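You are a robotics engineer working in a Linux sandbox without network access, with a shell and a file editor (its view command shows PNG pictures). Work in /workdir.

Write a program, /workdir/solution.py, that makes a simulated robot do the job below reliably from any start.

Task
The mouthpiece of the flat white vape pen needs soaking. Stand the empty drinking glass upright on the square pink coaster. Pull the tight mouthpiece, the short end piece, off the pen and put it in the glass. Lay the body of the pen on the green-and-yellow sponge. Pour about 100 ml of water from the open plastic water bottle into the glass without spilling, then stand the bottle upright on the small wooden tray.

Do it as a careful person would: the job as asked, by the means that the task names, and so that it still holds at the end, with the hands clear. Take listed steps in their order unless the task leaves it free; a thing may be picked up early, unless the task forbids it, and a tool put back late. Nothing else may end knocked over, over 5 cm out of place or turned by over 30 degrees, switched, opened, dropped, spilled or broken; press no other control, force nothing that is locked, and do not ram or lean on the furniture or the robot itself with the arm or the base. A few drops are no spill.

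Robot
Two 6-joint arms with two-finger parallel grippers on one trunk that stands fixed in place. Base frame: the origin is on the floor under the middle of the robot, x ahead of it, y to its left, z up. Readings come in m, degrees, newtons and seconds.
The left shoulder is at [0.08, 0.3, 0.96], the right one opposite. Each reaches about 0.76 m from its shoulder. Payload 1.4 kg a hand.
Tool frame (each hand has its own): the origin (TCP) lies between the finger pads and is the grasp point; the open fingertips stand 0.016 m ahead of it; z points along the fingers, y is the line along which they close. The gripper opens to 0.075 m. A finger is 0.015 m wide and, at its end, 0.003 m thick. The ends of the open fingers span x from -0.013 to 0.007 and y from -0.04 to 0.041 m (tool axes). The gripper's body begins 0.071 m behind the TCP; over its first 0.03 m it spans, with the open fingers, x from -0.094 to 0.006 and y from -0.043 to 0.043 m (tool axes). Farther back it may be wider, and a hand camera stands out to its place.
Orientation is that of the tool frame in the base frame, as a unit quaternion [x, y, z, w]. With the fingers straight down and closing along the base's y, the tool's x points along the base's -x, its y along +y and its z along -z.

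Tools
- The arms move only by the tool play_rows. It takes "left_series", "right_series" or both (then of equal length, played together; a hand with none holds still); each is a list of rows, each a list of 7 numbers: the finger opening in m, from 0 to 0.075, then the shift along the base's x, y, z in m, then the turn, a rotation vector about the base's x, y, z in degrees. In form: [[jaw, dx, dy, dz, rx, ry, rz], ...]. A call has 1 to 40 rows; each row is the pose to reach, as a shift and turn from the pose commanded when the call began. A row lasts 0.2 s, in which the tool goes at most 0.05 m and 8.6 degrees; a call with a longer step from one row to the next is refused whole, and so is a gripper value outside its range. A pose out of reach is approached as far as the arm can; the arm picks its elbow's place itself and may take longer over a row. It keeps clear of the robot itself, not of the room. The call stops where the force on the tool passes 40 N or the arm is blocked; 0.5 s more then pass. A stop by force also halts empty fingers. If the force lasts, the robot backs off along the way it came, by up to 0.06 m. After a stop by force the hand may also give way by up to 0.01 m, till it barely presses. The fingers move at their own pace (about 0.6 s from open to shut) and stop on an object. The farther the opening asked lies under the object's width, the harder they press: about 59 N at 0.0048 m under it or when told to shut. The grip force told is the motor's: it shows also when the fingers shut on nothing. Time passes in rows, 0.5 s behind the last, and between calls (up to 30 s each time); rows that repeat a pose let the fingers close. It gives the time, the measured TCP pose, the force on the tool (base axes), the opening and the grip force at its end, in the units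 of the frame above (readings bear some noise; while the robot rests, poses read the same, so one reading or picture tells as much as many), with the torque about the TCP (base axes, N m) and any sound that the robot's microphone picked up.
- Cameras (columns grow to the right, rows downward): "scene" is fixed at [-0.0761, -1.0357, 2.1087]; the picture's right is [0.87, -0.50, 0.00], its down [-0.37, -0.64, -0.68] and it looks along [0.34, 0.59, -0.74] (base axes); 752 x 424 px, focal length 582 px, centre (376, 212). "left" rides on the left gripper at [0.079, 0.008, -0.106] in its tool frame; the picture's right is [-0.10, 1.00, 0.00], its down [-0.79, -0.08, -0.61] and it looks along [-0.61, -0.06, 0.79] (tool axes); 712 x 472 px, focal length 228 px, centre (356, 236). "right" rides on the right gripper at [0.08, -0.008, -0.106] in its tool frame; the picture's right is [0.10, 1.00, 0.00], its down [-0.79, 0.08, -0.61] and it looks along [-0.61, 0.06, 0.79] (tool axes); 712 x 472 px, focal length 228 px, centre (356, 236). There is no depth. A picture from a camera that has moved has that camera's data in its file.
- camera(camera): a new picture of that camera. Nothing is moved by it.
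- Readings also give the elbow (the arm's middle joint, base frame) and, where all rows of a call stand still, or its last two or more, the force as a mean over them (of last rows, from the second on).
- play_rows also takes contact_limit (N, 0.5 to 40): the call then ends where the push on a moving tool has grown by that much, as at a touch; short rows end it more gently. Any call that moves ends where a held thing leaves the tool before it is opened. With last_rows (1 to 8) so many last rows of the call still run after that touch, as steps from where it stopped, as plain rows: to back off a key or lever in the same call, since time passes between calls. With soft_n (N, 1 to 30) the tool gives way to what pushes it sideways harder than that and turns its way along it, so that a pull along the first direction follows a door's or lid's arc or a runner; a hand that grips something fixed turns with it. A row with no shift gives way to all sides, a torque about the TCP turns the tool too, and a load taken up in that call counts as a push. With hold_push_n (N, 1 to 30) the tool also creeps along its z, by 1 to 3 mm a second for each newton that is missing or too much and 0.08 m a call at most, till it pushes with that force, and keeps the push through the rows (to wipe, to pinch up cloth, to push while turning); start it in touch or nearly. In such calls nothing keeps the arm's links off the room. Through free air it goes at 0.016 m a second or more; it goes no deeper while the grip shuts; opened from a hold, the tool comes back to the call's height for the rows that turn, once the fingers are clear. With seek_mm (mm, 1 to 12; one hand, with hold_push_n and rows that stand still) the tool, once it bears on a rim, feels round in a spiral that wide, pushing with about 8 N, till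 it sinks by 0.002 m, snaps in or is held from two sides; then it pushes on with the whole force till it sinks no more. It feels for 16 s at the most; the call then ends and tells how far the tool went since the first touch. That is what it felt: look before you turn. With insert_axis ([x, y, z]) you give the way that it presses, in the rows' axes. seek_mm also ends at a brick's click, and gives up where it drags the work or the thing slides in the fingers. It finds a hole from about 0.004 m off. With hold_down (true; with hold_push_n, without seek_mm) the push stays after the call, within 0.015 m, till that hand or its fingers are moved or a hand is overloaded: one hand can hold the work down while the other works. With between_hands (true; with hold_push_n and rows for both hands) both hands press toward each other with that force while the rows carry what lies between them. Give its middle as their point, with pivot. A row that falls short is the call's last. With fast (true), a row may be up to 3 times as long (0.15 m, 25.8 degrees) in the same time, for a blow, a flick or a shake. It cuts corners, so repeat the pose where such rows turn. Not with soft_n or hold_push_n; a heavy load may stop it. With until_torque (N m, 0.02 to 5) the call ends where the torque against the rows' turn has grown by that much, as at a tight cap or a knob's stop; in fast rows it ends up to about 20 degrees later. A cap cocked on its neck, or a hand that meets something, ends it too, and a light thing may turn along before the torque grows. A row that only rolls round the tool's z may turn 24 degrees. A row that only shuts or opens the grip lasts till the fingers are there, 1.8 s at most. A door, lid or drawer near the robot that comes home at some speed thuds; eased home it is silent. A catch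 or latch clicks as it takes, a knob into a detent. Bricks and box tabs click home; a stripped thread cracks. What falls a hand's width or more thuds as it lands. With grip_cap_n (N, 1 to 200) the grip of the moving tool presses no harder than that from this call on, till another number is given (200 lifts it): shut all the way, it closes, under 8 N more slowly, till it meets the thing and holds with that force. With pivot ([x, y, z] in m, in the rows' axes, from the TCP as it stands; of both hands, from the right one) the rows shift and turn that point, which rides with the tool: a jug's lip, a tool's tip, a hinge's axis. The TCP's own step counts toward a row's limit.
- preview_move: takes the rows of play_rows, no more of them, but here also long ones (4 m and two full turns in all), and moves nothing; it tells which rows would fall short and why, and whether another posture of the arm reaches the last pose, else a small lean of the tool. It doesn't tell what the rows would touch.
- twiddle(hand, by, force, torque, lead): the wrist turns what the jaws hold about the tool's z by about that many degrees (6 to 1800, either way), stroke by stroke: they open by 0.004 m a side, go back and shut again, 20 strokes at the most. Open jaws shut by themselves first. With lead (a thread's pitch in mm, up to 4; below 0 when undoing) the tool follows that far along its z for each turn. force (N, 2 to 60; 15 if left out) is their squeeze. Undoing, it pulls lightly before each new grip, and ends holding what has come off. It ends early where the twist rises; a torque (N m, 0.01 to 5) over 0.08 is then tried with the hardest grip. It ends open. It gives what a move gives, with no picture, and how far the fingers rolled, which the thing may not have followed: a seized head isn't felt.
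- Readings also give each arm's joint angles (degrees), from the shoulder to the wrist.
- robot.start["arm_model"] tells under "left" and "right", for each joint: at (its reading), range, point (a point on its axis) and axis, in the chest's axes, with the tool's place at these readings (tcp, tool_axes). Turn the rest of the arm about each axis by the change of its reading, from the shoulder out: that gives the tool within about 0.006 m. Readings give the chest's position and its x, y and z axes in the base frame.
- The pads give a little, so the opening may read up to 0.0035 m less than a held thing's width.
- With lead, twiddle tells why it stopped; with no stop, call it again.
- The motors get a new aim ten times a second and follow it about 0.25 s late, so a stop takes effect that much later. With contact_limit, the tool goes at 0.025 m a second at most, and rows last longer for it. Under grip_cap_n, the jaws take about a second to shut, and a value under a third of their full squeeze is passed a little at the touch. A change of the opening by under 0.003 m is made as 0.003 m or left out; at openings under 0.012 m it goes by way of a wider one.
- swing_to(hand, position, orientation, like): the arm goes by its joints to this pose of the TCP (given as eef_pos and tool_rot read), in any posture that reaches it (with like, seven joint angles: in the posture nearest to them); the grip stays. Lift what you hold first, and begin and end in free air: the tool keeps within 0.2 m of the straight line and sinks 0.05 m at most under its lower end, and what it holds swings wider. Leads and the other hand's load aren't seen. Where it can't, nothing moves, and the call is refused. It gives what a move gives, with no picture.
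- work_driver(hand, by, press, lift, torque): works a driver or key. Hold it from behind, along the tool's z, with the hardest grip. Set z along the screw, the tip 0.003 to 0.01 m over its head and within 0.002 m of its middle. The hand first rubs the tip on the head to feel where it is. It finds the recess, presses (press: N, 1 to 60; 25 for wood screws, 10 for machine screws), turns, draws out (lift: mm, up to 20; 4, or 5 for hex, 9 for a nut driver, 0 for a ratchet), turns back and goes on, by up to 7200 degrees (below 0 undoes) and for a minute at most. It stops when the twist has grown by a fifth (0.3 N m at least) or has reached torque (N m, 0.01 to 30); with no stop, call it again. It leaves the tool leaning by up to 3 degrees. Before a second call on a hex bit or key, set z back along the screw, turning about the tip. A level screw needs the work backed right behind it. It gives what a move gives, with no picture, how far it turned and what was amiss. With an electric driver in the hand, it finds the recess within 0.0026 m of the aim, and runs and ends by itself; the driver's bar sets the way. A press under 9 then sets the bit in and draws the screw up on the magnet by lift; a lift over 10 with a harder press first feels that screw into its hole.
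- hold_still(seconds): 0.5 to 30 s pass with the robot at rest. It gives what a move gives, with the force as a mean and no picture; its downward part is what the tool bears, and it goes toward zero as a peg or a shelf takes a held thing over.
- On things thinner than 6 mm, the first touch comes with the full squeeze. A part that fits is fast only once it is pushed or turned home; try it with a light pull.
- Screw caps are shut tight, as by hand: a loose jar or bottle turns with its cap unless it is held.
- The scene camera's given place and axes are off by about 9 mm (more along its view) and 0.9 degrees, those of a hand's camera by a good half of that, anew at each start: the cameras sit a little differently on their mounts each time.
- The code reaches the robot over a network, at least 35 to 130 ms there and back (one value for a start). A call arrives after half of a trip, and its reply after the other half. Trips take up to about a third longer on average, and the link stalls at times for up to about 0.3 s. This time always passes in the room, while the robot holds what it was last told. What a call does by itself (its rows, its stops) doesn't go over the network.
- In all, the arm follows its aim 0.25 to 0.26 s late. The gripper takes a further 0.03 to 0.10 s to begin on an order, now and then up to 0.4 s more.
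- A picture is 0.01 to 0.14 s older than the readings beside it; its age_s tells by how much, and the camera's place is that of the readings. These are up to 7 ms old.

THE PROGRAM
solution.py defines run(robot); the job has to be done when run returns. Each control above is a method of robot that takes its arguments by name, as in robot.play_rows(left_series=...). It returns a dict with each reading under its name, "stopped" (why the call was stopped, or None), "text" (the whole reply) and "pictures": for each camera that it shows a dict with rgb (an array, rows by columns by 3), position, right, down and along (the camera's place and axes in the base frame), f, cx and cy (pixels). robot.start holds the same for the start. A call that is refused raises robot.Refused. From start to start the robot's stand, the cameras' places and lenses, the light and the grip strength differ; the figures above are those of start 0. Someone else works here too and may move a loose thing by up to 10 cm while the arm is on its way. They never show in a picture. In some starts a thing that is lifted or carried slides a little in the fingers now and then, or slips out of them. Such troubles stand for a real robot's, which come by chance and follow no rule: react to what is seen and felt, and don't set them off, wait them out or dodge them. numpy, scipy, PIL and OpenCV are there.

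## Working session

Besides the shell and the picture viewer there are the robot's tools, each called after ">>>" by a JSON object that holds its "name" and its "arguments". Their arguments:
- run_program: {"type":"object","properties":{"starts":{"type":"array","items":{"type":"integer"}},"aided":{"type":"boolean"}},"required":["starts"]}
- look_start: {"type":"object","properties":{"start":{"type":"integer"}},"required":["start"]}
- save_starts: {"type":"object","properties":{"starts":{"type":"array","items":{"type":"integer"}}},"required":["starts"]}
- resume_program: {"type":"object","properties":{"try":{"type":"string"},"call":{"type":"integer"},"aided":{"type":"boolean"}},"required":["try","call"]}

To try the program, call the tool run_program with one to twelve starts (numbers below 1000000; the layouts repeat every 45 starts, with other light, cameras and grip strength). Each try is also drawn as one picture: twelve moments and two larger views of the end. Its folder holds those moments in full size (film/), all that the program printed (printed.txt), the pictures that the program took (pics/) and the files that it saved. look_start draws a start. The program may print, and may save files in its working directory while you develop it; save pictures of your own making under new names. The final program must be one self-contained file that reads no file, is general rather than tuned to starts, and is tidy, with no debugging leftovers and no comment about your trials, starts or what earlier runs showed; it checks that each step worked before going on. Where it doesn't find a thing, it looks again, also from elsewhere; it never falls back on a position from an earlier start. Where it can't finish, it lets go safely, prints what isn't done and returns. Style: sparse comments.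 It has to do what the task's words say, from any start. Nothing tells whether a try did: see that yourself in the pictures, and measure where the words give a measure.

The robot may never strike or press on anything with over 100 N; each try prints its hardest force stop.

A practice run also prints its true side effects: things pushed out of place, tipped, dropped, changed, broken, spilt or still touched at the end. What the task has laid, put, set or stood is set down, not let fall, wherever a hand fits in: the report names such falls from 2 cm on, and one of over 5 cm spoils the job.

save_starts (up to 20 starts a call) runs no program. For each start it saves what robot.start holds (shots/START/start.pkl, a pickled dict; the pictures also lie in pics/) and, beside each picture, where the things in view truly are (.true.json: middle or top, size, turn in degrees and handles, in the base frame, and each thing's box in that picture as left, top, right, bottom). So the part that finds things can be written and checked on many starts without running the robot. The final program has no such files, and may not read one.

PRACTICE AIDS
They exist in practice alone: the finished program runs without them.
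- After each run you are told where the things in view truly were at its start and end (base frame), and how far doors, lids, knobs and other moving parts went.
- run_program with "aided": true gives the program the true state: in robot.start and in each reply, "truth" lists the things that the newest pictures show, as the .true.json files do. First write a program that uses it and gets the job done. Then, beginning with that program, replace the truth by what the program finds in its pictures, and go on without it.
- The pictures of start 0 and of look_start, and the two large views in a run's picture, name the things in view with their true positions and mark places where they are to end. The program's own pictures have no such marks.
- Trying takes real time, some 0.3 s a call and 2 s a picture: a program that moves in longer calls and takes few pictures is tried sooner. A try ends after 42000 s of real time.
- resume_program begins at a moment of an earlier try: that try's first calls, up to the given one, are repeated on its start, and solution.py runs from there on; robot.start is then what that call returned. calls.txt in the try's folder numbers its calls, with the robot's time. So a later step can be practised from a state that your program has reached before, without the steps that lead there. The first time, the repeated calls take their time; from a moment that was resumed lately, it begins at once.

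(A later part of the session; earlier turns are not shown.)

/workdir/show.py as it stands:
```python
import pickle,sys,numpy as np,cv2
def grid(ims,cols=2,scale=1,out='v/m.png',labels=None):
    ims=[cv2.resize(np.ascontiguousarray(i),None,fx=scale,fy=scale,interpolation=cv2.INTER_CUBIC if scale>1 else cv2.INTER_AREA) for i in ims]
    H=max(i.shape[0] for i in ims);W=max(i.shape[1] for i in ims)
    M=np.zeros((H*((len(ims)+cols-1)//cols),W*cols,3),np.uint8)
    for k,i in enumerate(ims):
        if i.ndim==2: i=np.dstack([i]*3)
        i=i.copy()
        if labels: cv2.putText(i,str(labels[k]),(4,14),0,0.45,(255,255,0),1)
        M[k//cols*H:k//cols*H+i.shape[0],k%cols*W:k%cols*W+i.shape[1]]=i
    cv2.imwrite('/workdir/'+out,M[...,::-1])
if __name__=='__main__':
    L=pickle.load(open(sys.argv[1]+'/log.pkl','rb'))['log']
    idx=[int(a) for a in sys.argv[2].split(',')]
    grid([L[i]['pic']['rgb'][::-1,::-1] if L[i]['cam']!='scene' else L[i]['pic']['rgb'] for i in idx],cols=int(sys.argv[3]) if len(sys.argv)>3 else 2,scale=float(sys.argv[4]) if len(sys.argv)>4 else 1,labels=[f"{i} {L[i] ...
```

```bash
cd /workdir && sed -n 1,48p p6_job.py; cat p4_find.py
```

```text
# ---------------------------------------------------------------- the job

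SWINGS = (0, 15, -15, 30, -30, 45, -45, 60, -60)
MAT = 0.004  # height of the coaster's top and of the tray's floor
LIP = 0.21
BOTTLE_GRIP = 26
FILL = 0.0415  # 100 ml stand this high over the glass's foot
# The right hand's pose on the mouthpiece, in the pen's axes: end on, closing on the flat faces.
END_ON = pose([0.028, 0, 0.006], np.transpose([-Y, Z, -X]))


def round_balls(heights, radius):
    return np.c_[np.outer(heights, Z), radius(np.array(heights))]


def flat_balls(back, front):
    return np.linspace([back + 0.01, 0, 0.008, 0.011], [front - 0.01, 0, 0.008, 0.011], 6)


def spun(T, point, degrees):
    """A pose turned about the upright through a point."""
    return pose(point, turn(Z, degrees)) @ pose(-point) @ T


class Job(Cell):

    def __init__(self, robot):
        super().__init__(robot)
        self.pulled = self.wet = self.filled = False
        self.dry = None

    # ------------------------------------------------------------ glass and bottle

    def in_hand(self, thing):
        """A round thing's pose in the right tool's axes, with its y along the line on which the fingers close."""
        tool = self.right.pose
        return inv(tool) @ pose(self.where[thing][:3, 3], turn(Z, heading(np.cross(tool[:3, 1], Z))))

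    def pick_glass(self):
        """Pinch the rim at its side."""
        arm = self.right

        def grasps():
            rim, coaster = self.where[GLASS][:3, 3] + 0.092 * Z, self.where[COASTER][:3, 3] + 0.092 * Z
            for pitch, swing, side in itertools.product((30, 36, 42, 48, 54), SWINGS[:5], (1, -1)):
                grip = pose([-0.005, side * 0.038, -0.012], turn(X, -4 * side) @ facing(0, pitch))


# ---------------------------------------------------------------- things

BODY = 0.083


def coloured(hue, strength):
    def cue(view):
        off = np.angle(view.tint * np.exp(-1j * np.radians(hue)), deg=True)
        vivid = np.interp(np.abs(view.tint) / strength, [0, 1, 2.8, 4], [0, 1, 1, 0])
        return (vivid * np.exp(-(off / 28) ** 2) * (view.shade > -2.1)).astype(np.float32)
    return cue


def thin_lines(view):
    return np.tanh(cv2.morphologyEx(view.shade, cv2.MORPH_BLACKHAT, np.ones((5, 5), np.uint8)) / 0.25)


def circle(radius, z=0, count=36):
    angles = np.linspace(0, 2 * np.pi, count, endpoint=False)
    return np.c_[radius * np.cos(angles), radius * np.sin(angles), np.full(count, z)]


def lattice(*axes):
    return np.stack(np.meshgrid(*axes, indexing='ij'), -1)


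def rectangle(back, front, width, margin):
    """Pairs of points just inside and outside a rectangle's sides."""
    corners = np.array([(back, -width / 2, 0), (front, -width / 2, 0), (front, width / 2, 0), (back, width / 2, 0)])
    pairs = []
    for a, b in zip(corners, np.roll(corners, -1, 0)):
        spots = a + np.linspace(0.15, 0.85, int(3 + 80 * np.linalg.norm(b - a)))[:, None] * (b - a)
        inward = np.cross(Z, unit(b - a))
        pairs.append(np.stack([spots + margin * inward, spots - margin * inward], 1))
    return np.concatenate(pairs)


def respond(step, contrast):
    """How well a step in a cue fits the contrast expected: it saturates, and far too strong a step is something else."""
    return np.tanh(step / contrast) * (step < 9 * contrast)


class Thing:
    """How a thing looks: pairs of points round a level face of it, with its cue stronger at the first of each pair."""

    def __init__(self, name, height, cue, pairs, period, least, bulk, contrast=1, free=(1, 1, 0, 0, 0, 1)):
        self.name, self.height, self.cue, self.pairs, self.free = name, height, cue, pairs, free
        self.guesses = 8 if period == 360 else 3
        self.period, self.least, self.bulk = period, least, np.reshape(bulk, (-1, 3))
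        self.contrast = np.broadcast_to(contrast, len(pairs(1))).astype(np.float32)

    def moved(self, old, new):
        """How far two places of the thing are apart; a degree of turn counts as a millimetre."""
        turned = wrap(heading(new[:3, 0]) - heading(old[:3, 0]), self.period) if self.period else 0
        return max(np.linalg.norm((new - old)[:2, 3]), 0.001 * abs(turned))

    def search(self, views, centre, reach, step=0.002):
        """The likeliest poses on a level map round centre."""
        pairs = self.pairs(1.6)
        pad = int(np.linalg.norm(pairs, axis=2).max() / step) + 2
        size = 2 * np.round(np.array(reach) / step).astype(int) + 1
        xs, ys = (c + step * (np.arange(n + 2 * pad) - n // 2 - pad) for c, n in zip(centre, size))
        grid = lattice(xs, ys, centre[2] + self.height)[:, :, 0]
        total, weight = 0, 1e-6
        for view in views:
            pixels = view.project(grid)
            seen = sample(view.free, pixels) / np.square(grid - view.camera[:3, 3]).sum(2)
            total, weight = total + seen * sample(self.cue(view), pixels), weight + seen
        chart = np.where(weight > 1e-3, total / weight, np.nan).astype(np.float32)
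        angles, scores = np.arange(0, self.period or 1, 5), []
        for angle in angles:
            cells = pad + np.round(pairs @ turn(Z, angle).T / step).astype(int)[..., :2]
            steps = (np.subtract(*(chart[a:a + size[0], b:b + size[1]] for a, b in pair)) for pair in cells)
            scores.append(sum(np.nan_to_num(respond(step, contrast)) for step, contrast in zip(steps, self.contrast)))
        scores = np.array(scores)
        peaks = np.argwhere(scores == ndimage.maximum_filter(scores, 9, mode=('wrap', 'nearest', 'nearest')))
        peaks = peaks[np.argsort(-scores[tuple(peaks.T)])[:self.guesses]]
        return [pose([xs[i + pad], ys[j + pad], centre[2]], turn(Z, angles[k])) for k, i, j in peaks]

    def find(self, views, centre, reach, expected=None):
        """The best matching pose near centre, or None; the expected pose gets the benefit of the doubt."""
        place, quality = max((self.fit(views, start) for start in self.search(views, centre, reach)), key=lambda fit: fit[1])
        if expected is not None:
            near = self.fit(views, expected)
            place, quality = near if near[1] > 0.88 * quality else (place, quality)
        return place if quality > self.least else None

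    def fit(self, views, start, free=None):
        """Refine a pose by the free shifts and turns in its own axes; gives it and how well it matches."""
        points = (self.pairs(1) + self.height * Z).reshape(-1, 3)
        views = [view for view in views if sample(view.free, view.project(apply(start, points))).mean() > 0.3]
        if not views:
            return start, 0
        cues = [self.cue(view) for view in views]

        def measure(trials):
            moved = apply(start, points @ matrix(trials[:, 3:]).transpose(0, 2, 1) + trials[:, None, :3])
            total, weight = 0, 0
            for view, cue in zip(views, cues):
                pixels = view.project(moved)
                values, seen = sample(cue, pixels), sample(view.free, pixels)
                seen = seen[:, ::2] * seen[:, 1::2] / np.square(moved[0].mean(0) - view.camera[:3, 3]).sum()
                total, weight = total + seen * respond(values[:, ::2] - values[:, 1::2], self.contrast), weight + seen
            return (total / np.maximum(weight, 1e-6)).sum(1) / np.maximum((weight > 0).sum(1), 0.3 * len(points))

        best, quality = climb(measure, np.zeros(6), np.multiply(free or self.free, [0.002] * 3 + [0.035] * 3))
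        return start @ pose(best[:3], matrix(best[3:])), quality


def rim_pairs(scale):
    return np.concatenate([np.stack([circle(0.0385), circle(0.0385 + side * 0.003 * scale)], 1) for side in (1, -1)])


def ring_pairs(scale):
    return np.concatenate([np.stack([circle(0.0145, count=16), circle(0.0145 + out, up, 16)], 1)
                           for out, up in ((0.012, 0), (0, 0.012), (0, -0.012))])


def label_pairs(scale):
    """The neck ring and the label's green band, seen along x."""
    sides = [[(-0.004, side * 0.029, z), (-0.004, side * 0.033, z)] for side in (1, -1) for z in np.linspace(0.062, 0.071, 8)]
    hem = [[0.031 * level(angle) + z * Z for z in (0.061, 0.057)] for angle in np.linspace(130, 230, 20)]
    return np.concatenate([ring_pairs(scale) + 0.195 * Z, sides, hem])


def pen_thing(name, front):
    """White on white, so its faint outline is backed by the dark charging port at its rear."""
    port = [[(-BODY, y + aside, up - 0.003), (-BODY, y, -0.003)] for y in np.linspace(-0.003, 0.003, 5)
            for aside, up in ((0, 0.0035), (0, -0.0035), (np.copysign(0.008, y) - y, 0))]
    contrast = [0.08] * len(rectangle(-BODY, front, 0.021, 0)) + [0.3] * len(port)
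    return Thing(name, 0.009, lambda view: view.shade, lambda s: np.concatenate([rectangle(-BODY, front, 0.021, 0.002 * s), port]),
                 360, 0.45, slab(BODY, 0.022, 0.012) - BODY / 2 * X, contrast)


def slab(length, width, height):
    return lattice(np.linspace(-length / 2, length / 2, 12), np.linspace(-width / 2, width / 2, 9), height)


def bottle_radius(height):
    return np.interp(height, [0.125, 0.185, 0.195, 0.21], [0.032, 0.014, 0.016, 0.012])


def glass_radius(height):
    return np.interp(height, [0, 0.092], [0.033, 0.04])


COASTER = Thing('coaster', 0.002, coloured(20, 0.14), lambda s: rectangle(-0.045, 0.045, 0.09, 0.004), 90, 0.2, slab(0.1, 0.1, 0))
SPONGE = Thing('sponge', 0.032, coloured(213, 0.3), lambda s: rectangle(-0.044, 0.044, 0.058, 0.003), 180, 0.3, slab(0.09, 0.06, 0.032))
TRAY = Thing('tray', 0.009, coloured(-52, 0.4), lambda s: rectangle(-0.06, 0.06, 0.08, 0.002 * s), 180, 0.3, slab(0.12, 0.08, 0.012))
GLASS = Thing('glass', 0.091, thin_lines, rim_pairs, 0, 0.2, [circle(glass_radius(h), h, 60) for h in np.linspace(0, 0.092, 24)],
              free=(1, 1, 1, 0, 0, 0))
BOTTLE = Thing('bottle', 0.195, coloured(-72, 0.7), ring_pairs, 0, 0.15, [circle(bottle_radius(h), h, 20) for h in np.linspace(0, 0.213, 18)],
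               free=(1, 1, 0, 0, 0, 0))
LABEL = Thing('label', 0, lambda view: BOTTLE.cue(view) + coloured(-141, 0.6)(view), label_pairs, 0, 0.2, [], free=(1, 1, 1, 0, 0, 0))
PEN, PEN_BODY = pen_thing('pen', 0.025), pen_thing('body of the pen', 0)
MOUTHPIECE = Thing('mouthpiece', 0.009, PEN.cue, lambda s: rectangle(0, 0.025, 0.021, 0.002 * s), 180, 0.7, [], 0.08)
THINGS = (COASTER, SPONGE, TRAY, GLASS, BOTTLE, PEN)


def seen_along(view, place):
    """A round thing's place, turned so that its x points away from the camera."""
    return pose(place[:3, 3], turn(Z, heading(place[:3, 3] - view.camera[:3, 3])))


class Mark:
    """A pattern on a held thing as the hand's camera saw it at the grip; it shows how the thing has slid since."""

    def __init__(self, cue, spots, view, hold):
        self.cue, self.hold, self.middle = cue, hold, pose(spots[:, 2].mean() * Z)
        self.spots = apply(inv(self.middle), spots[sample(view.free, view.project(apply(view.tool @ hold, spots))) > 0])
        self.pattern = self.read(view, self.image(view, 1), np.zeros((1, 3)))[0]

    def image(self, view, blur):
        return cv2.GaussianBlur((self.cue(view) * view.free).astype(np.float32), (0, 0), blur)

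    def held(self, slide):
        return self.hold @ self.middle @ pose([slide[0], 0, slide[1]], turn(Y, slide[2]))

    def read(self, view, image, slides):
        values = sample(image, view.project(np.array([apply(view.tool @ self.held(slide), self.spots) for slide in slides])))
        return unit(values - values.mean(1, keepdims=True) + 1e-9)

    def find(self, view):
        """The thing's pose in the tool's axes, how far it has slid, and how well the pattern matches there."""
        grid = lattice(np.arange(-0.024, 0.017, 0.004), np.arange(-0.051, 0.016, 0.003), (0, -8, 8)).reshape(-1, 3)
        rough, image = grid[(self.read(view, self.image(view, 2.5), grid) @ self.pattern).argmax()], self.image(view, 1)
        slide, quality = climb(lambda slides: self.read(view, image, slides) @ self.pattern, rough, [0.002, 0.002, 2], 20)
        return self.held(slide) @ inv(self.middle), np.hypot(*slide[:2]), quality


RIM_MARK = thin_lines, np.vstack([circle(radius, 0.091, 60) for radius in np.arange(0.034, 0.0435, 0.001)])
LABEL_MARK = (lambda view: np.tanh(-3 * (view.tint.real + view.tint.imag)),
              np.array([0.031 * level(angle) + z * Z for angle in range(130, 231, 4) for z in np.arange(0.052, 0.114, 0.0015)]))


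def table_height(points):
    """The lowest crowded layer among the points in front of the robot."""
    heights = points[points[:, 0] < 0.95, 2]
    levels = np.arange(0.6, 0.9, 0.001)
    crowd = (np.abs(heights - levels[:, None]) < 0.005).sum(1)
    return np.median(heights[np.abs(heights - levels[np.argmax(crowd > 0.6 * crowd.max())]) < 0.008])


def dark_clutter(views, table):
    """Places over the table that look black from all sides and don't float."""
    grid = lattice(np.arange(0.25, 0.85, 0.008), np.arange(-0.6, 0.6, 0.008), table + np.arange(0.006, 0.12, 0.008))
    seen = dark = 0
    for view in views:
        pixels = view.project(grid)
        free = sample(view.free, pixels).astype(int)
        seen, dark = seen + free, dark + free * (sample(view.shade, pixels) < -1.1)
    black = (seen >= 4) & (dark >= 0.9 * seen)
    black[:np.argmax((dark < 0.5 * seen)[:, :, 0].mean(1) > 0.5) + 1] = False
    return grid[black & (np.cumsum(~black, 2) < 7)]


def water_level(view, dry, foot):
    """Height of the water over the glass's foot: up to where the far wall has changed its colour since the dry picture."""
    change = view.tint - dry.tint
    change = np.hypot(*(cv2.GaussianBlur(part.astype(np.float32), (0, 0), 0.7) for part in (change.real, change.imag)))
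    heights = np.arange(0.004, 0.075, 0.0005)
    arc = np.array([level(heading(foot - view.camera[:3, 3]) + angle) for angle in range(-60, 61, 5)])
    wall = foot + (glass_radius(heights) - 0.002)[:, None, None] * arc + heights[:, None, None] * Z
    profile = np.median(sample(change, view.project(wall)), 1)
    return heights[np.cumsum(np.minimum(profile, 0.06) - 0.022 - np.median(profile[-30:])).argmax()]


def holds_mouthpiece(view, foot):
    """Whether something white lies on the glass's floor, over the pink of the coaster."""
    pixels = view.project(foot + np.array([circle(radius, 0.021) for radius in np.linspace(0.004, 0.027, 9)]))
    pink = sample((view.tint * np.exp(-1j * np.radians(20))).real.astype(np.float32), pixels)
    shade, seen = sample(view.shade, pixels), sample(view.free, pixels) > 0
    white = (pink < 0.4 * np.percentile(pink[seen], 75)) & (shade > np.percentile(shade[seen], 25) + 0.2)
    return white[seen].mean()


def lies_on_sponge(view, body, sponge):
    """Whether the pen's body hides the sponge's green where it should lie."""
    green = SPONGE.cue(view)
    covered = sample(green, view.project(apply(body, slab(0.05, 0.012, 0.012)[:, :, 0] - BODY / 2 * X)))
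    around = sample(green, view.project(apply(sponge, slab(0.08, 0.05, SPONGE.height)[:, :, 0])))
    return covered.mean() / np.percentile(around, 80)
```

```bash
cd /workdir && cat p1_core.py p2_rig.py
```

```text
"""Soak the vape pen's mouthpiece: glass on the coaster, mouthpiece in the glass, pen on the sponge, pour, bottle on the tray."""
import itertools

import cv2
import numpy as np
from scipy import ndimage, sparse
from scipy.spatial import cKDTree
from scipy.spatial.transform import Rotation

X, Y, Z = np.eye(3)
OPEN = 0.075
TIP = 0.016
# Outline of the +y finger in tool axes, y counted from its pad: front edge, tip, back edge.
FINGER = np.array([[6, 21.1, -46.5], [6, 6.8, -11.7], [6, 2.5, 12.2], [5, 1.3, 15.6],
                   [3, 0.5, 16.4], [-7, 0.5, 16.2], [-28.7, 0.5, -11]]) / 1000
JOINTS = [0, 1, 3, 4, 5, 6]
LINK_WEIGHTS = np.array([14, 10, 5, 4, 7])
STIFFNESS = np.array([80, 80, 80, 12, 10, 10])
FRICTION = np.radians([0.23, 0.25, 0.17, 0.33, 0.33, 0.27])


class Failed(Exception):
    """A step can't be finished."""


class Retry(Failed):
    """A step went wrong in a way that a new attempt may mend."""


# ---------------------------------------------------------------- geometry

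def unit(v):
    return v / np.linalg.norm(v, axis=-1, keepdims=True)


def matrix(vector):
    return Rotation.from_rotvec(vector).as_matrix()


def turn(axis, degrees):
    return matrix(np.radians(degrees) * np.asarray(axis, float))


def rotvec(R):
    return Rotation.from_matrix(R).as_rotvec()


def heading(v):
    return np.degrees(np.arctan2(v[1], v[0]))


def lean(T):
    """Degrees between a pose's z and the upright."""
    return np.degrees(np.arccos(np.clip(T[2, 2], -1, 1)))


def level(degrees):
    return turn(Z, degrees)[:, 0]


def wrap(degrees, period=360):
    return (degrees + period / 2) % period - period / 2


def facing(yaw, pitch, roll=0):
    """Tool axes: pitch 0 points the fingers down, pitch 90 level along yaw."""
    return turn(Z, yaw) @ turn(Y, 180 - pitch) @ turn(Z, roll)


def pose(position, axes=np.eye(3)):
    T = np.eye(4)
    T[:3, :3], T[:3, 3] = axes, position
    return T


def shifted(T, by):
    return pose(T[:3, 3] + by, T[:3, :3])


def apply(T, points):
    return np.asarray(points) @ T[:3, :3].T + T[:3, 3]


def blend(A, B, share):
    R = matrix(share * rotvec(B[:3, :3] @ A[:3, :3].T))
    return pose(A[:3, 3] + share * (B[:3, 3] - A[:3, 3]), R @ A[:3, :3])


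def gap(A, B):
    """Distance (m) and angle (degrees) between two poses."""
    return np.linalg.norm(A[:3, 3] - B[:3, 3]), np.degrees(np.linalg.norm(rotvec(A[:3, :3] @ B[:3, :3].T)))


inv = np.linalg.inv


# ---------------------------------------------------------------- arms

class Arm:
    """One arm. 'Told' poses are those of the readings; all other poses are true ones, after calibration."""

    def __init__(self, name, start):
        model, chest = start['arm_model'][name], np.array(start['chest position'])
        self.name = name
        self.side = 1 if name == 'left' else -1
        self.home = np.radians(model['at'])[JOINTS]
        self.range = np.radians(model['range'])[JOINTS]
        self.points = np.array(model['point'])[JOINTS] + chest
        self.axes = unit(np.array(model['axis'])[JOINTS])
        self.tool = pose(chest + model['tcp'], Rotation.from_matrix(np.transpose(model['tool_axes'])).as_matrix())
        self.base, self.offset, self.flex = np.eye(4), np.zeros(6), np.zeros(6)
        self.sense, self.push = np.zeros(6), np.zeros(3)
        self.read(start)
        self.command = self.told
        self.jaw, self.load = OPEN, None
        self.mount = inv(self.told) @ camera_pose(start['pictures'][name])

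    def read(self, reply):
        name = self.name
        self.told = pose(reply[name + '_eef_pos'], Rotation.from_quat(reply[name + '_tool_rot']).as_matrix())
        self.q = self.solve(self.chain, self.told, np.radians(reply[name + '_joint angles'])[JOINTS])[0]
        self.pose = self.actual(self.q)[0]
        self.opening = reply[name + '_opening']
        self.force = np.array(reply.get(name + '_mean force', reply[name + '_ft_force']))

    def chain(self, q, T=np.eye(4)):
        """Tool pose, and each joint's point and axis."""
        points, axes = [], []
        for R, point, axis in zip(matrix(self.axes * (q - self.home)[:, None]), self.points, self.axes):
            points.append(apply(T, point))
            axes.append(T[:3, :3] @ axis)
            T = T @ pose(point - R @ point, R)
        return T @ self.tool, np.array(points), np.array(axes)

    def burden(self, q):
        """Torque that the arm's own weight puts on each joint."""
        tool, points, axes = self.chain(q)
        centres = np.vstack([(points[1:4] + points[2:5]) / 2, points[5], apply(tool, [-0.04, 0, -0.09])])
        torques = np.einsum('jlk,jk->jl', np.cross(centres - points[:, None], -Z), axes)
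        return np.triu(torques, -1) @ LINK_WEIGHTS

    def actual(self, q, play=0):
        """The chain as it truly stands at these readings."""
        return self.chain(q + self.offset + self.flex * self.burden(q) + play, self.base)

    def friction(self, q):
        return FRICTION + 0.0008 * np.abs(self.burden(q))

    def lag(self, q, push):
        """How far the joints trail their aim through friction, and through a force that the hand exerts."""
        tool, points, axes = self.chain(q)
        return self.friction(q) * self.sense + np.cross(axes, tool[:3, 3] - points) @ push / STIFFNESS

    def sprung(self, T, push):
        """Where the hand flies from a pose when what it pushes against gives way."""
        q = self.solve(self.actual, T, self.home)[0]
        return self.actual(q + self.lag(q, push))[0]

    def solve(self, model, T, q, margin=-0.05):
        """Joint readings for a pose, and whether they reach it."""
        for _ in range(60):
            now, points, axes = model(q)
            miss = np.r_[T[:3, 3] - now[:3, 3], 0.2 * rotvec(T[:3, :3] @ now[:3, :3].T)]
            if np.linalg.norm(miss) < 2e-5:
                return q, True
            J = np.vstack([np.cross(axes, now[:3, 3] - points).T, 0.2 * axes.T])
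            step = J.T @ np.linalg.solve(J @ J.T + 5e-5 * np.eye(6), miss)
            q = np.clip(q + step * min(1, 0.3 / np.abs(step).max()), self.range[:, 0] + margin, self.range[:, 1] - margin)
        return q, False

    def slack(self, *poses):
        """Degrees that the joints keep from their limits over these poses; an elbow near straight would wobble."""
        q, least = self.home, np.inf
        for T in poses:
            q, reached = self.solve(self.actual, T, q)
            if not reached:
                return -1
            least = min(least, (q - self.range[:, 0]).min(), (self.range[:, 1] - q).min(), q[2] - np.radians(33))
        return np.degrees(least)

    def bearing(self, point):
        return heading(point - self.points[0])


def camera_pose(picture):
    axes = np.transpose([picture['right'], picture['down'], picture['along']])
    return pose(picture['position'], Rotation.from_matrix(axes).as_matrix())


class Rig:
    """Moves the arms through true poses and takes pictures."""

    def __init__(self, robot):
        self.robot = robot
        self.left, self.right = Arm('left', robot.start), Arm('right', robot.start)
        self.arms = (self.left, self.right)
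        self.heard = ''

    def play(self, commands, **options):
        """Send told poses, a list for each arm; gives why the robot stopped early, if it did."""
        count = max(map(len, commands.values()))
        tracks = [[arm.command] + poses + poses[-1:] * (count - len(poses)) for arm, poses in commands.items()]
        rows = []
        for n in range(count):
            parts = 1 + int(max(max(np.divide(gap(track[n], track[n + 1]), (0.048, 8.3))) for track in tracks))
            rows += [[blend(track[n], track[n + 1], (k + 1) / parts) for track in tracks] for k in range(parts)]
        for first in range(0, len(rows), 40):
            batch = dict(zip(commands, zip(*rows[first:first + 40])))
            reply = self.robot.play_rows(**options, **{arm.name + '_series': [
                [float(arm.jaw), *(T[:3, 3] - arm.command[:3, 3]).tolist(),
                 *np.degrees(rotvec(T[:3, :3] @ arm.command[:3, :3].T)).tolist()] for T in poses] for arm, poses in batch.items()})
            self.note(reply)
            for arm, poses in batch.items():
                arm.command = poses[-1]
                if reply['stopped']:
                    arm.command, arm.sense = arm.told, np.zeros(6)
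            if reply['stopped']:
                return reply['stopped']
        return None

    def note(self, reply):
        self.heard += ' '.join(line for line in reply['text'].splitlines() if line.startswith('heard'))
        for arm in self.arms:
            arm.read(reply)

    def move(self, routes, speed=0.12, spin=22, pushes=None, **options):
        """Ease each arm through its poses along straight lines; pushes are the forces that the hands take up meanwhile."""
        commands = {}
        for arm, route in routes.items():
            q, start, commands[arm] = arm.q, arm.pose, []
            lead = arm.solve(arm.chain, arm.command, q)[0] - q - arm.lag(q, arm.push)
            lead -= np.clip(0.7 * lead, -0.8 * arm.friction(q), 0.8 * arm.friction(q))
            push = (pushes or {}).get(arm, arm.push)
            for goal in route if isinstance(route, list) else [route]:
                rows = int(5 * max(np.divide(gap(start, goal), (speed, spin)))) + (2 if push is arm.push else 5)
                for share in np.arange(1, rows + 1) / rows:
                    before, q = q, arm.solve(arm.actual, blend(start, goal, share ** 2 * (3 - 2 * share)), q, margin=0.01)[0]
                    arm.sense = np.clip(arm.sense + (q - before) / 0.001, -1, 1)
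                    commands[arm].append(arm.chain(q + lead + arm.lag(q, arm.push + share * (push - arm.push)))[0])
                start, arm.push = goal, push
        return self.play(commands, **options)

    def settle(self, arm, goal, within=0.0016, **options):
        """Move, then correct for what the soft joints leave, unless something holds the hand up."""
        for count in range(4):
            stop = self.move({arm: goal}, **options)
            goal = goal[-1] if isinstance(goal, list) else goal
            if stop or gap(arm.pose, goal)[0] < within or (count and arm.pose[2, 3] > goal[2, 3] + 0.005):
                return stop
        return None

    def grip(self, arm, jaw, force=200):
        arm.jaw = jaw
        self.play({arm: [arm.command] * 2}, grip_cap_n=force)

    def wait(self, seconds):
        self.note(self.robot.hold_still(seconds=seconds))

    def look(self, arm):
        return View(arm, self.robot.camera(camera=arm.name)['pictures'][arm.name])
```

```bash
cd /workdir && cat p3_calib.py; cat devrun.py; cat rep.py; cat lv.py; cat build.sh; ls runs | tail -20
```

```text
# ---------------------------------------------------------------- pictures

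def finger_outline(side, opening):
    return (FINGER + [0, opening / 2, 0]) * [1, side, 1]


class View:
    """A hand camera's picture together with the arm's state."""

    def __init__(self, arm, picture):
        self.arm, self.q, self.opening = arm, arm.q, arm.opening
        self.rgb = picture['rgb']
        self.f, self.centre = picture['f'], np.array([picture['cx'], picture['cy']]) - 0.5
        smooth = cv2.GaussianBlur(self.rgb.astype(np.float32), (0, 0), 0.6) + 6
        bright = smooth.sum(2)
        logs = np.log(smooth / np.median(smooth[bright >= np.percentile(bright, 70)], 0))
        self.shade, self.tint = logs.mean(2), (logs[..., 0] - logs[..., 1]) + 1j * (logs[..., 2] - logs[..., 1])
        self.locate()

    def locate(self):
        self.tool = self.arm.actual(self.q)[0]
        self.camera = self.tool @ self.arm.mount
        hidden = np.zeros(self.rgb.shape[:2], np.uint8)
        body = list(itertools.product((-0.09, 0.007), (-0.05, 0.05), (-0.061, -0.09)))
        motor = list(itertools.product((-0.07, -0.02), (-0.033, 0.033), (-0.07, -0.16)))
        for part in [body, motor] + [np.vstack([finger_outline(side, self.opening), [
                (x, side * (self.opening / 2 + y), -0.065) for x in (-0.09, 0.007) for y in (0, 0.027)]]) for side in (1, -1)]:
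            corners = self.project(apply(self.tool, part))
            cv2.fillConvexPoly(hidden, cv2.convexHull(np.round(corners).astype(np.int32)), 1)
        self.free = 1 - cv2.dilate(hidden, np.ones((5, 5), np.uint8))
        self.free[:2] = self.free[-2:] = self.free[:, :2] = self.free[:, -2:] = 0

    def project(self, points):
        local = (points - self.camera[:3, 3]) @ self.camera[:3, :3]
        depth = local[..., 2:]
        return np.where(depth > 0.005, local[..., :2] / np.maximum(depth, 0.005) * self.f + self.centre, -1e4)

    def rays(self, pixels):
        flat = (np.asarray(pixels) - self.centre) / self.f
        return unit(np.concatenate([flat, np.ones_like(flat[..., :1])], -1)) @ self.camera[:3, :3].T


def sample(image, pixels):
    """Bilinear lookup; zero outside the picture."""
    flat = pixels.astype(np.float32).reshape(-1, pixels.shape[-2], 2)
    return cv2.remap(image, flat, None, cv2.INTER_LINEAR).reshape(pixels.shape[:-1])


def along(line, count):
    """Evenly spread points on each piece of a polyline, with their directions."""
    line = np.asarray(line, float)
    share = (np.arange(count) + 0.5)[:, None, None] / count
    step = np.diff(line, axis=0)
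    return (line[:-1] + share * step).reshape(-1, 3), np.tile(unit(step), (count, 1))


def climb(score, start, steps, rounds=12):
    """Pattern search for the best parameters; score takes rows of them."""
    best, steps = np.array(start, float), np.array(steps, float)
    grid = np.array(list(itertools.product(*[(0, -1, 1) if step else (0,) for step in steps])))
    for _ in range(rounds):
        trials = best + grid * steps
        scores = score(trials)
        best, steps = trials[scores.argmax()], steps * (0.9 if scores.argmax() else 0.5)
    return best, scores.max()


# ---------------------------------------------------------------- calibration

def fit_mount(arm, views):
    """Shift the camera on its mount until the open fingers appear where they are seen."""
    view = views[0]
    points, normals = [], []
    for side in (1, -1):
        spots, directions = along(finger_outline(side, view.opening)[:6], 6)
        a, b = (view.project(apply(view.tool, p)) for p in (spots, spots + 0.001 * directions))
        points.append(spots)
        normals.append(side * unit(b - a)[:, ::-1] * [-1, 1])
    points, normals = np.vstack(points), np.vstack(normals)

    def score(shifts, reach):
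        pixels = view.project(apply(view.tool, points - shifts[:, None]))
        steps = [sample(v.shade, pixels + reach * normals) - sample(v.shade, pixels - reach * normals) for v in views]
        return np.tanh(np.maximum(steps, 0)).mean((0, 2))

    grid = np.array(list(itertools.product(np.arange(-0.022, 0.0221, 0.002), repeat=3)))
    rough = grid[score(grid, 3).argmax()]
    shift, quality = climb(lambda shifts: score(shifts, 1.2), rough, [0.0015] * 3)
    if quality > 0.15:
        arm.mount = shifted(arm.mount, shift)
    return quality > 0.15


def feature_tracks(views):
    """Spots seen in several pictures: for each sighting its view, its track and its pixel."""
    sift = cv2.SIFT_create(1500, contrastThreshold=0.02, enable_precise_upscale=True)
    features = []
    for view in views:
        grey = np.uint8(255 * (view.rgb.mean(2) / 255) ** 0.7)
        keys, codes = sift.detectAndCompute(grey, cv2.erode(view.free, np.ones((15, 15), np.uint8)))
        features.append((np.array([key.pt for key in keys]), np.sqrt(codes / codes.sum(1, keepdims=True))))
    first = np.cumsum([0] + [len(pixels) for pixels, _ in features])
    links = []
    for i, j in itertools.combinations(range(len(views)), 2):
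        alike = features[i][1] @ features[j][1].T
        a, b = np.arange(len(alike)), alike.argmax(1)
        best, mutual = alike[a, b], alike.argmax(0)[b] == a
        alike[a, b] = 0
        keep = mutual & (1 - best < 0.56 * (1 - alike.max(1)))
        a, b = a[keep], b[keep]
        if len(a) < 20:
            continue
        flat = [(features[k][0][n] - views[k].centre) / views[k].f for k, n in ((i, a), (j, b))]
        agree = cv2.findEssentialMat(*flat, np.eye(3), cv2.USAC_MAGSAC, 0.999, 1.5 / views[i].f)[1]
        if agree is not None and agree.sum() >= 20:
            links.append(np.c_[first[i] + a, first[j] + b][agree.ravel() > 0])
    if not links:
        raise Failed('the pictures share no features to calibrate on')
    links = np.vstack(links)
    graph = sparse.coo_matrix((np.ones(len(links)), links.T), shape=(first[-1], first[-1]))
    track = sparse.csgraph.connected_components(graph, directed=False)[1]
    seen_in = np.repeat(np.arange(len(views)), np.diff(first))
    sightings = np.bincount(track)
    distinct = np.bincount(np.unique(np.c_[track, seen_in], axis=0)[:, 0])
    keep = ((sightings >= 3) & (sightings == distinct))[track]
    return seen_in[keep], np.unique(track[keep], return_inverse=True)[1], np.vstack([p for p, _ in features])[keep]


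def block_rows(blocks, column, width):
    """Sparse matrix with one block in each row of blocks."""
    return sparse.bsr_matrix((blocks, column, np.arange(len(blocks) + 1)),
                             shape=(len(blocks) * blocks.shape[1], width * blocks.shape[2])).tocsr()


def calibrate(arms, views):
    """Bundle adjustment for the joints' zero offsets and the cameras' mounts; gives the room's points and the error."""
    mount_spread = [0.0005 if fit_mount(arm, [v for v in views if v.arm is arm]) else 0.005 for arm in arms]
    for view in views:
        view.locate()
    seen_in, track, pixels = feature_tracks(views)
    f, count = views[0].f, track.max() + 1
    flat = (pixels - views[0].centre) / f
    mounts = [arm.mount for arm in arms]
    # Unknowns of an arm: joint offsets, flex, its camera's turn and shift, its shift at home. Of a picture: the joints' play.
    spread = np.concatenate([np.repeat([0.012, 0.05, 0.003, 0.007, s, 0.002], [3, 3, 6, 3, 3, 3]) for s in mount_spread]
                            + [[0.0015] * 6 * len(views)])
    guess, points = np.zeros(len(spread)), None
    for tolerance in (40, 30, 20, 10, 5, 3, 2, 1.5, 1, 1, 0.7, 0.7, 0.7, 0.7):
        for arm, mount, own in zip(arms, mounts, guess[:21 * len(arms)].reshape(-1, 21).copy()):
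            arm.offset, arm.flex, arm.base = own[:6], own[6:12], np.eye(4)
            arm.mount = pose(own[15:18], matrix(own[12:15])) @ mount
            arm.base = pose(own[18:] + (arm.tool - arm.actual(arm.home)[0])[:3, 3])
        cameras, effect = np.zeros((len(views), 4, 4)), np.zeros((len(views), 6, len(guess)))
        for k, view in enumerate(views):
            arm = view.arm
            own, play = 21 * arms.index(arm), 21 * len(arms) + 6 * k
            tool, pivots, axes = arm.actual(view.q, guess[play:play + 6])
            cameras[k] = tool @ arm.mount
            joints = np.c_[axes, np.cross(axes, cameras[k, :3, 3] - pivots)]
            at_home = np.c_[0 * axes, np.cross(arm.axes, arm.tool[:3, 3] - arm.points)]
            R = tool[:3, :3].T
            effect[k, :, own:own + 21] = np.vstack([
                joints - at_home, joints * arm.burden(view.q)[:, None] - at_home * arm.burden(arm.home)[:, None],
                np.c_[R, np.cross(R, cameras[k, :3, 3] - tool[:3, 3])], np.c_[0 * R, R], np.eye(6)[3:]]).T
            effect[k, :, play:play + 6] = joints.T
        R, eye = cameras[seen_in, :3, :3], cameras[seen_in, :3, 3]
        if points is None:
            rays = unit(np.einsum('nij,nj->ni', R, np.c_[flat, np.ones(len(flat))]))
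            points = np.array([ndimage.mean(c, track, range(count)) for c in (eye + 0.5 * rays).T]).T
        offsets = points[track] - eye
        local = np.einsum('nji,nj->ni', R, offsets)
        depth = np.maximum(local[:, 2:], 0.03)
        miss = f * (local[:, :2] / depth - flat)
        error = np.linalg.norm(miss, axis=1)
        weight = 2 * (local[:, 2] > 0.05) / np.hypot(1, error / tolerance) * np.where(error > 6 * tolerance, 0.05, 1)
        slope = np.concatenate([np.tile(np.eye(2), (len(flat), 1, 1)), -(local[:, :2] / depth)[..., None]], 2)
        by_point = (f * weight / depth[:, 0])[:, None, None] * slope @ R.transpose(0, 2, 1)
        Jc = block_rows(np.concatenate([np.cross(by_point, offsets[:, None]), -by_point], 2), seen_in, len(views))
        Jp = block_rows(by_point, track, count)
        normal = np.tile(100 * np.eye(3), (count, 1, 1))
        np.add.at(normal, track, by_point.transpose(0, 2, 1) @ by_point)
        loose, link = block_rows(inv(normal), np.arange(count), count), Jc.T @ Jp
        miss, effect = (miss * weight[:, None]).ravel(), effect.reshape(-1, len(guess))
        step = -np.linalg.solve(effect.T @ (Jc.T @ Jc - link @ loose @ link.T).toarray() @ effect + np.diag(spread ** -2),
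                                effect.T @ (Jc.T @ miss - link @ (loose @ (Jp.T @ miss))) + guess / spread ** 2)
        points = points - (loose @ (Jp.T @ miss + link.T @ (effect @ step))).reshape(-1, 3)
        guess += step
    for arm in arms:
        arm.pose = arm.actual(arm.q)[0]
    for view, camera in zip(views, cameras):
        view.locate()
        view.camera = camera
    return points[ndimage.maximum(error, track, range(count)) < 1], np.median(error)
"""Development only: runs main.run with logging."""
import sys,time,traceback,pickle,numpy as np
import main as m
from rec import Rec
np.set_printoptions(precision=1,suppress=True,linewidth=200)
def fmt(T): return '(%.0f %.0f %.0f h%.0f)'%(*(1000*T[:3,3]),m.heading(T[:3,0]))
def go(robot,body=None):
    R=Rec(robot); f=open('log.txt','w'); VIEWS=[]; S={}
    def log(*a): print(f'[{R.n}]',*a,file=f,flush=True)
    m.log=log
    def wrap(cls,name,after):
        old=getattr(cls,name)
        def new(self,*a,**k):
            r=old(self,*a,**k); after(self,r,*a,**k); return r
        setattr(cls,name,new)
    Q=[]
    wrap(m.Thing,'fit',lambda s,r,*a,**k:Q.append(round(float(r[1]),2)))
    def found(s,r,views,*a,**k): log('find',s.name,len(views),None if r is None else fmt(r),sorted(Q)[::-1][:4]); Q.clear()
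    wrap(m.Thing,'find',found)
    def looked(s,v,arm): v.n=R.n; VIEWS.append(v)
    wrap(m.Rig,'look',looked)
    LAG=[]
    def moved(s,r,routes,**k):
        for arm in routes: LAG.append((R.n,arm.name,arm.q,arm.solve(arm.chain,arm.command,arm.q)[0],arm.sense,arm.burden(arm.q),arm.push,bool(r)))
        if not hasattr(S.get('job'),'table'): return
        for arm,g in routes.items():
            n=len(g) if isinstance(g,list) else 1; g=g[-1] if isinstance(g,list) else g
            log('move',arm.name[0],n,(1000*arm.pose[:3,3]).round(),'off',1000*(arm.pose-g)[:3,3],'%.1f'%m.gap(arm.pose,g)[1],'F',arm.force.round(),'o%.1f'%(1000*arm.opening),(r or '')[:150])
    wrap(m.Rig,'move',moved)
    wrap(m.Rig,'grip',lambda s,r,arm,*a,**k:log('grip',arm.name[0],a,'o%.1f'%(1000*arm.opening),(1000*arm.pose[:3,3]).round(),'F',arm.force.round()))
    wrap(m.Cell,'__init__',lambda s,r,*a:S.update(job=s))
    wrap(m.Cell,'glance',lambda s,r,arm,t:log('glance',t.name,'%.0f'%(1000*r),(1000*s.where[t][:3,3]).round()))
    def marked(s,r,view): log('slide %.0f q%.2f'%(1000*r[1],r[2]),1000*(m.inv(s.hold@s.middle)@r[0]@s.middle)[[0,2],3],np.degrees(m.rotvec((m.inv(s.hold)@r[0])[:3,:3])[1]).round(1))
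    wrap(m.Mark,'find',marked)
    wrap(m.Job,'recover',lambda s,r,*a:log('RECOVER',*a))
    for name in('water_level','holds_mouthpiece','lies_on_sponge'):
        def w(old,name):
            def new(*a): r=old(*a); log(name,round(float(r),4)); return r
            return new
        setattr(m,name,w(getattr(m,name),name))
    oc=m.calibrate
    def cal(arms,views):
        r=oc(arms,views); log('cal',len(r[0]),round(r[1],2),[np.degrees(a.offset) for a in arms]); return r
    m.calibrate=cal
    try: (body or m.run)(R)
    except Exception: log(traceback.format_exc()); print(traceback.format_exc()[-200:])
    for v in VIEWS:
        for k in('rgb','shade','tint','free'): v.__dict__.pop(k,None)
    pickle.dump(LAG,open('lag.pkl','wb'))
    j=S["job"]; j.rig.robot=None
    for a in j.rig.arms: a.load=None
    pickle.dump((j.rig.arms,VIEWS,{t.name:T for t,T in j.where.items()},{k:v for k,v in j.__dict__.items() if isinstance(v,(float,np.ndarray))}),open('views.pkl','wb'))
"""short report of dev runs"""
import sys,re,glob
for run in sorted(glob.glob(f'runs/{sys.argv[1]}_*')):
    L=open(run+'/log.txt').read(); g=lambda p:re.findall(p,L); S=g(r'\[(\d+)\] slide (\d+) q(\S+)')
    print(run[5:],'cal',g(r'cal (\d+ \S+)'),'big glances',[x for x in g(r'\[(\d+)\] glance (.*?) (\d+|inf) ') if float(x[2])>9],
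      'REC',[(a,b[-95:-45] if len(b)>95 else b) for a,b in g(r'\[(\d+)\] RECOVER (.*)')],'slides',[(a,int(b),q) for k,(a,b,q) in enumerate(S) if abs(int(b)-int(S[k-1][1] if k else 0))>2 or float(q)<.7],'minq',min([q for a,b,q in S] or [0]),'pull',g(r'pull (\d+)'),'white',g(r'holds_mouthpiece (\S+)'),'sponge',g(r'lies_on_sponge (\S+)'),
      'rim',g(r'rim (\S+) (\[.*\])')[:1],min(g(r'rim (\S+) ') or [0]),'lev',[round(1000*float(x)) for x in g(r'water_level (\S+)') if float(x)>.0045],'tilt',g(r'tilt (\S+)')[-1:],open(run+'/printed.txt').read()[-150:].strip())
"""load the views of a dev run"""
import main as m, pickle, glob, cv2, numpy as np, sys
np.set_printoptions(precision=2,suppress=True,linewidth=170)
from show import grid
def load(run):
    arms,V,where,extra=pickle.load(open(run+'/views.pkl','rb'))
    files=[f for f in sorted(glob.glob(run+'/pics/*.png'),key=lambda f:int(f.split('/')[-1].split('_')[0])) if '/000_' not in f and 'scene' not in f]
    out={}
    for v,f in zip(V,files):
        class A: pass
        arm=v.arm; keep=arm.q,arm.opening; arm.q,arm.opening=v.q,v.opening
        w=m.View(arm,dict(rgb=cv2.imread(f)[...,::-1].copy(),f=v.f,cx=v.centre[0]+.5,cy=v.centre[1]+.5)); arm.q,arm.opening=keep
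        w.camera,w.tool,w.n=v.camera,v.tool,v.n; out[v.n]=w
    return arms,out,where,extra
if __name__=='__main__':
    arms,V,where,extra=load(sys.argv[1]); print(list(V)[20:])
    idx=[int(a) for a in sys.argv[2].split(',')]; idx=[list(V)[i] if i<0 else i for i in idx]
    grid([V[i].rgb[::-1,::-1] for i in idx],cols=int(sys.argv[3]),scale=float(sys.argv[4]),labels=[f'{i} {V[i].arm.name}' for i in idx])
cd /workdir; cat p[0-9]_*.py > main.py
015_start11
015_start12
015_start2
015_start4
015_start5
015_start8
016_start11
016_start12
016_start13
016_start2
016_start5
016_start8
017_start8
018_start2
018_start5
018_start8
019_start14
019_start2
019_start6
019_start8
```

```bash
cd /workdir && awk -F'[][]' '$2>=30 && $2<=66' runs/019_start8/log.txt | cut -c1-170; python lv.py runs/019_start8 37,39,41,52,59,61 3 0.75 | cut -c1-400
```

```text
[30] grip r (0.04,) o40.0 [ 420. -279. 1023.] F [-2.  1. -1.]
[31] move r 2 [ 434. -233.  925.] off [-0.4 -0.8  0.1] 0.3 F [-3. -2.  2.] o40.0 
[32] find glass 1 (530 -269 749 h0) [0.44, 0.44, 0.12, 0.1]
[32] glance glass 3 [ 530. -269.  749.]
[33] move r 1 [ 501. -230.  875.] off [-1.8  1.  -1. ] 0.4 F [-7.  0.  0.] o40.0 
[34] find glass 1 (531 -272 748 h0) [0.44, 0.44, 0.14, 0.14]
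[34] glance glass 3 [ 531. -272.  748.]
[35] move r 1 [ 522. -235.  827.] off [-0.9 -0.3 -1. ] 0.5 F [-5.  1.  2.] o40.0 
[36] grip r (0, 45) o6.5 [ 525. -235.  829.] F [-3.  0.  1.]
[38] move r 2 [ 522. -235.  851.] off [-2.5 -0.3 -2.5] 0.6 F [ 0.  0. -5.] o6.5 
[39] slide 30 q0.61 [ -9.8 -28.5] 10.0
[40] move r 1 [ 501. -235.  861.] off [-2.8  0.9 -2.3] 1.0 F [ 5.  1. -3.] o6.3 
[41] move r 1 [ 503. -235.  862.] off [-1.4  0.9 -1. ] 0.4 F [ 7. -0. -4.] o6.3 
[42] move r 1 [ 503. -236.  862.] off [-0.8 -0.6 -1.1] 0.3 F [-3. -0. -4.] o6.3 
[43] move r 1 [ 502. -235.  851.] off [-2.5  0.7 -2.1] 0.8 F [0. 0. 1.] o6.3 
[44] move r 1 [ 503. -236.  848.] off [-1.5  0.  -1.7] 0.6 F [-0.  0.  1.] o6.3 
[45] move r 1 [ 503. -236.  845.] off [-0.7 -0.6 -0.8] 0.5 F [-0. -0. -1.] o6.3 
[46] move r 1 [ 505. -235.  842.] off [0.5 1.2 0.6] 0.3 F [ 0.  0. -1.] o6.3 
[47] move r 1 [ 499. -234.  833.] off [-5.  1. -9.] 1.2 F [1. 0. 0.] o6.3 
[48] grip r (0.030000000000000002,) o30.3 [ 501. -234.  835.] F [ 1.  0. -0.]
[49] move r 2 [ 419. -233.  923.] off [3.2 1.2 4.2] 1.0 F [ 3. -1. -0.] o30.3 
[49] RECOVER the glass has slipped in the fingers
[50] grip r (0.04,) o40.4 [ 418. -233.  922.] F [ 3. -0. -0.]
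[51] move r 2 [ 403. -232.  923.] off [-0.5  0.7 -1.1] 0.4 F [-3. -0.  0.] o40.4 
[52] find glass 1 (516 -270 749 h0) [0.41, 0.1, 0.09, 0.09]
[52] glance glass 18 [ 516. -270.  749.]
[53] move r 2 [ 421. -232.  925.] off [-0.4 -0.3 -1. ] 0.4 F [-4.  0. -1.] o40.4 
[54] find glass 1 (516 -271 749 h0) [0.44, 0.44, 0.11, 0.1]
[54] glance glass 1 [ 516. -271.  749.]
[55] move r 1 [ 487. -234.  876.] off [-1.5 -0.3 -0.6] 0.6 F [-7.  1.  1.] o40.4 
[56] find glass 1 (516 -271 749 h0) [0.48, 0.48, 0.16, 0.13]
[56] glance glass 1 [ 516. -271.  749.]
[57] move r 1 [ 508. -233.  830.] off [0.3 0.1 0.8] 0.3 F [-4.  0.  1.] o40.4 
[58] grip r (0, 45) o6.1 [ 509. -233.  830.] F [-4. -0.  1.]
[60] move r 2 [ 508. -233.  853.] off [-1.5  0.4 -2.6] 0.7 F [-0.  1. -6.] o6.1 
[61] slide 28 q0.62 [ -8.  -26.9] 7.0
[62] move r 1 [ 492. -234.  861.] off [-2.1 -0.1 -2.6] 1.0 F [ 4.  1. -4.] o6.1 
[63] move r 1 [ 492. -233.  862.] off [-1.7  0.3 -1.3] 0.5 F [ 4. -0. -4.] o6.1 
[64] move r 1 [ 494. -234.  863.] off [-0.1  0.1  0. ] 0.2 F [-2. -1. -2.] o6.1 
[65] move r 1 [ 491. -234.  852.] off [-2.6 -0.1 -1.8] 0.8 F [-0. -0. -1.] o6.1 
[66] move r 1 [ 492. -232.  848.] off [-2.2  1.6 -1.7] 0.6 F [ 3. -1. -0.] o6.1 
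[32, 34, 37, 39, 52, 54, 56, 59, 61, 74, 76, 81, 83, 95, 97, 99, 102, 104, 117, 119, 121, 124, 126, 139, 141, 143, 146, 148, 159, 161, 164, 166, 176, 178, 182, 184, 194, 196, 200, 202]Traceback (most recent call last):
  File "/workdir/lv.py", line 18, in <module>
    grid([V[i].rgb[::-1,::-1] for i in idx],cols=int(sys.argv[3]),scale=float(sys.argv[4]),labels=[f'{i} {V[i].arm.name}' for i in idx])
          ~^^^
KeyError: 41
```

```bash
cd /workdir && python lv.py runs/019_start8 37,39,59,61,182,184 2 1.0 | cut -c1-100; grep -n "slide\|RECOVER" runs/019_start8/log.txt; cat t18.py | head -30
```

```text
[32, 34, 37, 39, 52, 54, 56, 59, 61, 74, 76, 81, 83, 95, 97, 99, 102, 104, 117, 119, 121, 124, 126, 
18:[39] slide 30 q0.61 [ -9.8 -28.5] 10.0
29:[49] RECOVER the glass has slipped in the fingers
43:[61] slide 28 q0.62 [ -8.  -26.9] 7.0
54:[71] RECOVER the glass has slipped in the fingers
67:[83] slide 27 q0.70 [-13.3 -24. ] 7.5
77:[92] RECOVER the glass has slipped in the fingers
91:[104] slide 27 q0.68 [-12.5 -24. ] 7.5
102:[114] RECOVER the glass has slipped in the fingers
116:[126] slide 27 q0.64 [-11.3 -24. ] 7.5
127:[136] RECOVER the glass has slipped in the fingers
141:[148] slide 54 q0.48 [ -9.7 -52.7] -2.0
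150:[156] RECOVER the glass has slipped in the fingers
161:[166] slide 13 q0.43 [-12.1  -3.3] 7.9
169:[173] RECOVER the glass has slipped in the fingers
181:[184] slide 0 q0.52 [0.2 0.1] -0.1
189:[191] RECOVER the glass has slipped in the fingers
201:[202] slide 3 q0.54 [ 0.1 -3. ] 6.1
from lv import *
import sys
def crop(v,mid,r,pts=(),S=400,gain=1,gamma=1):
    k=S/2/r; M=np.array([[-k,0,S/2+k*mid[0]],[0,-k,S/2+k*mid[1]]]); im=cv2.warpAffine(v.rgb,M,(S,S),flags=cv2.INTER_CUBIC); im=np.uint8(np.clip(255*gain*(im/255)**gamma,0,255))
    for P in pts:
        for p in v.project(P)@M[:,:2].T+M[:,2]: cv2.circle(im,tuple(np.round(p).astype(int)),1,(255,0,0),-1)
    return im
if __name__=='__main__':
    arms,V,where,extra=load(sys.argv[1])
    G=np.array([.608,-.103,.754]) if len(sys.argv)<5 else np.array(eval(sys.argv[4]))
    idx=[int(a) for a in sys.argv[2].split(',')]
    grid([crop(V[i],V[i].project(G+[0,0,.06]),float(sys.argv[3])) for i in idx],cols=4,labels=idx)
```

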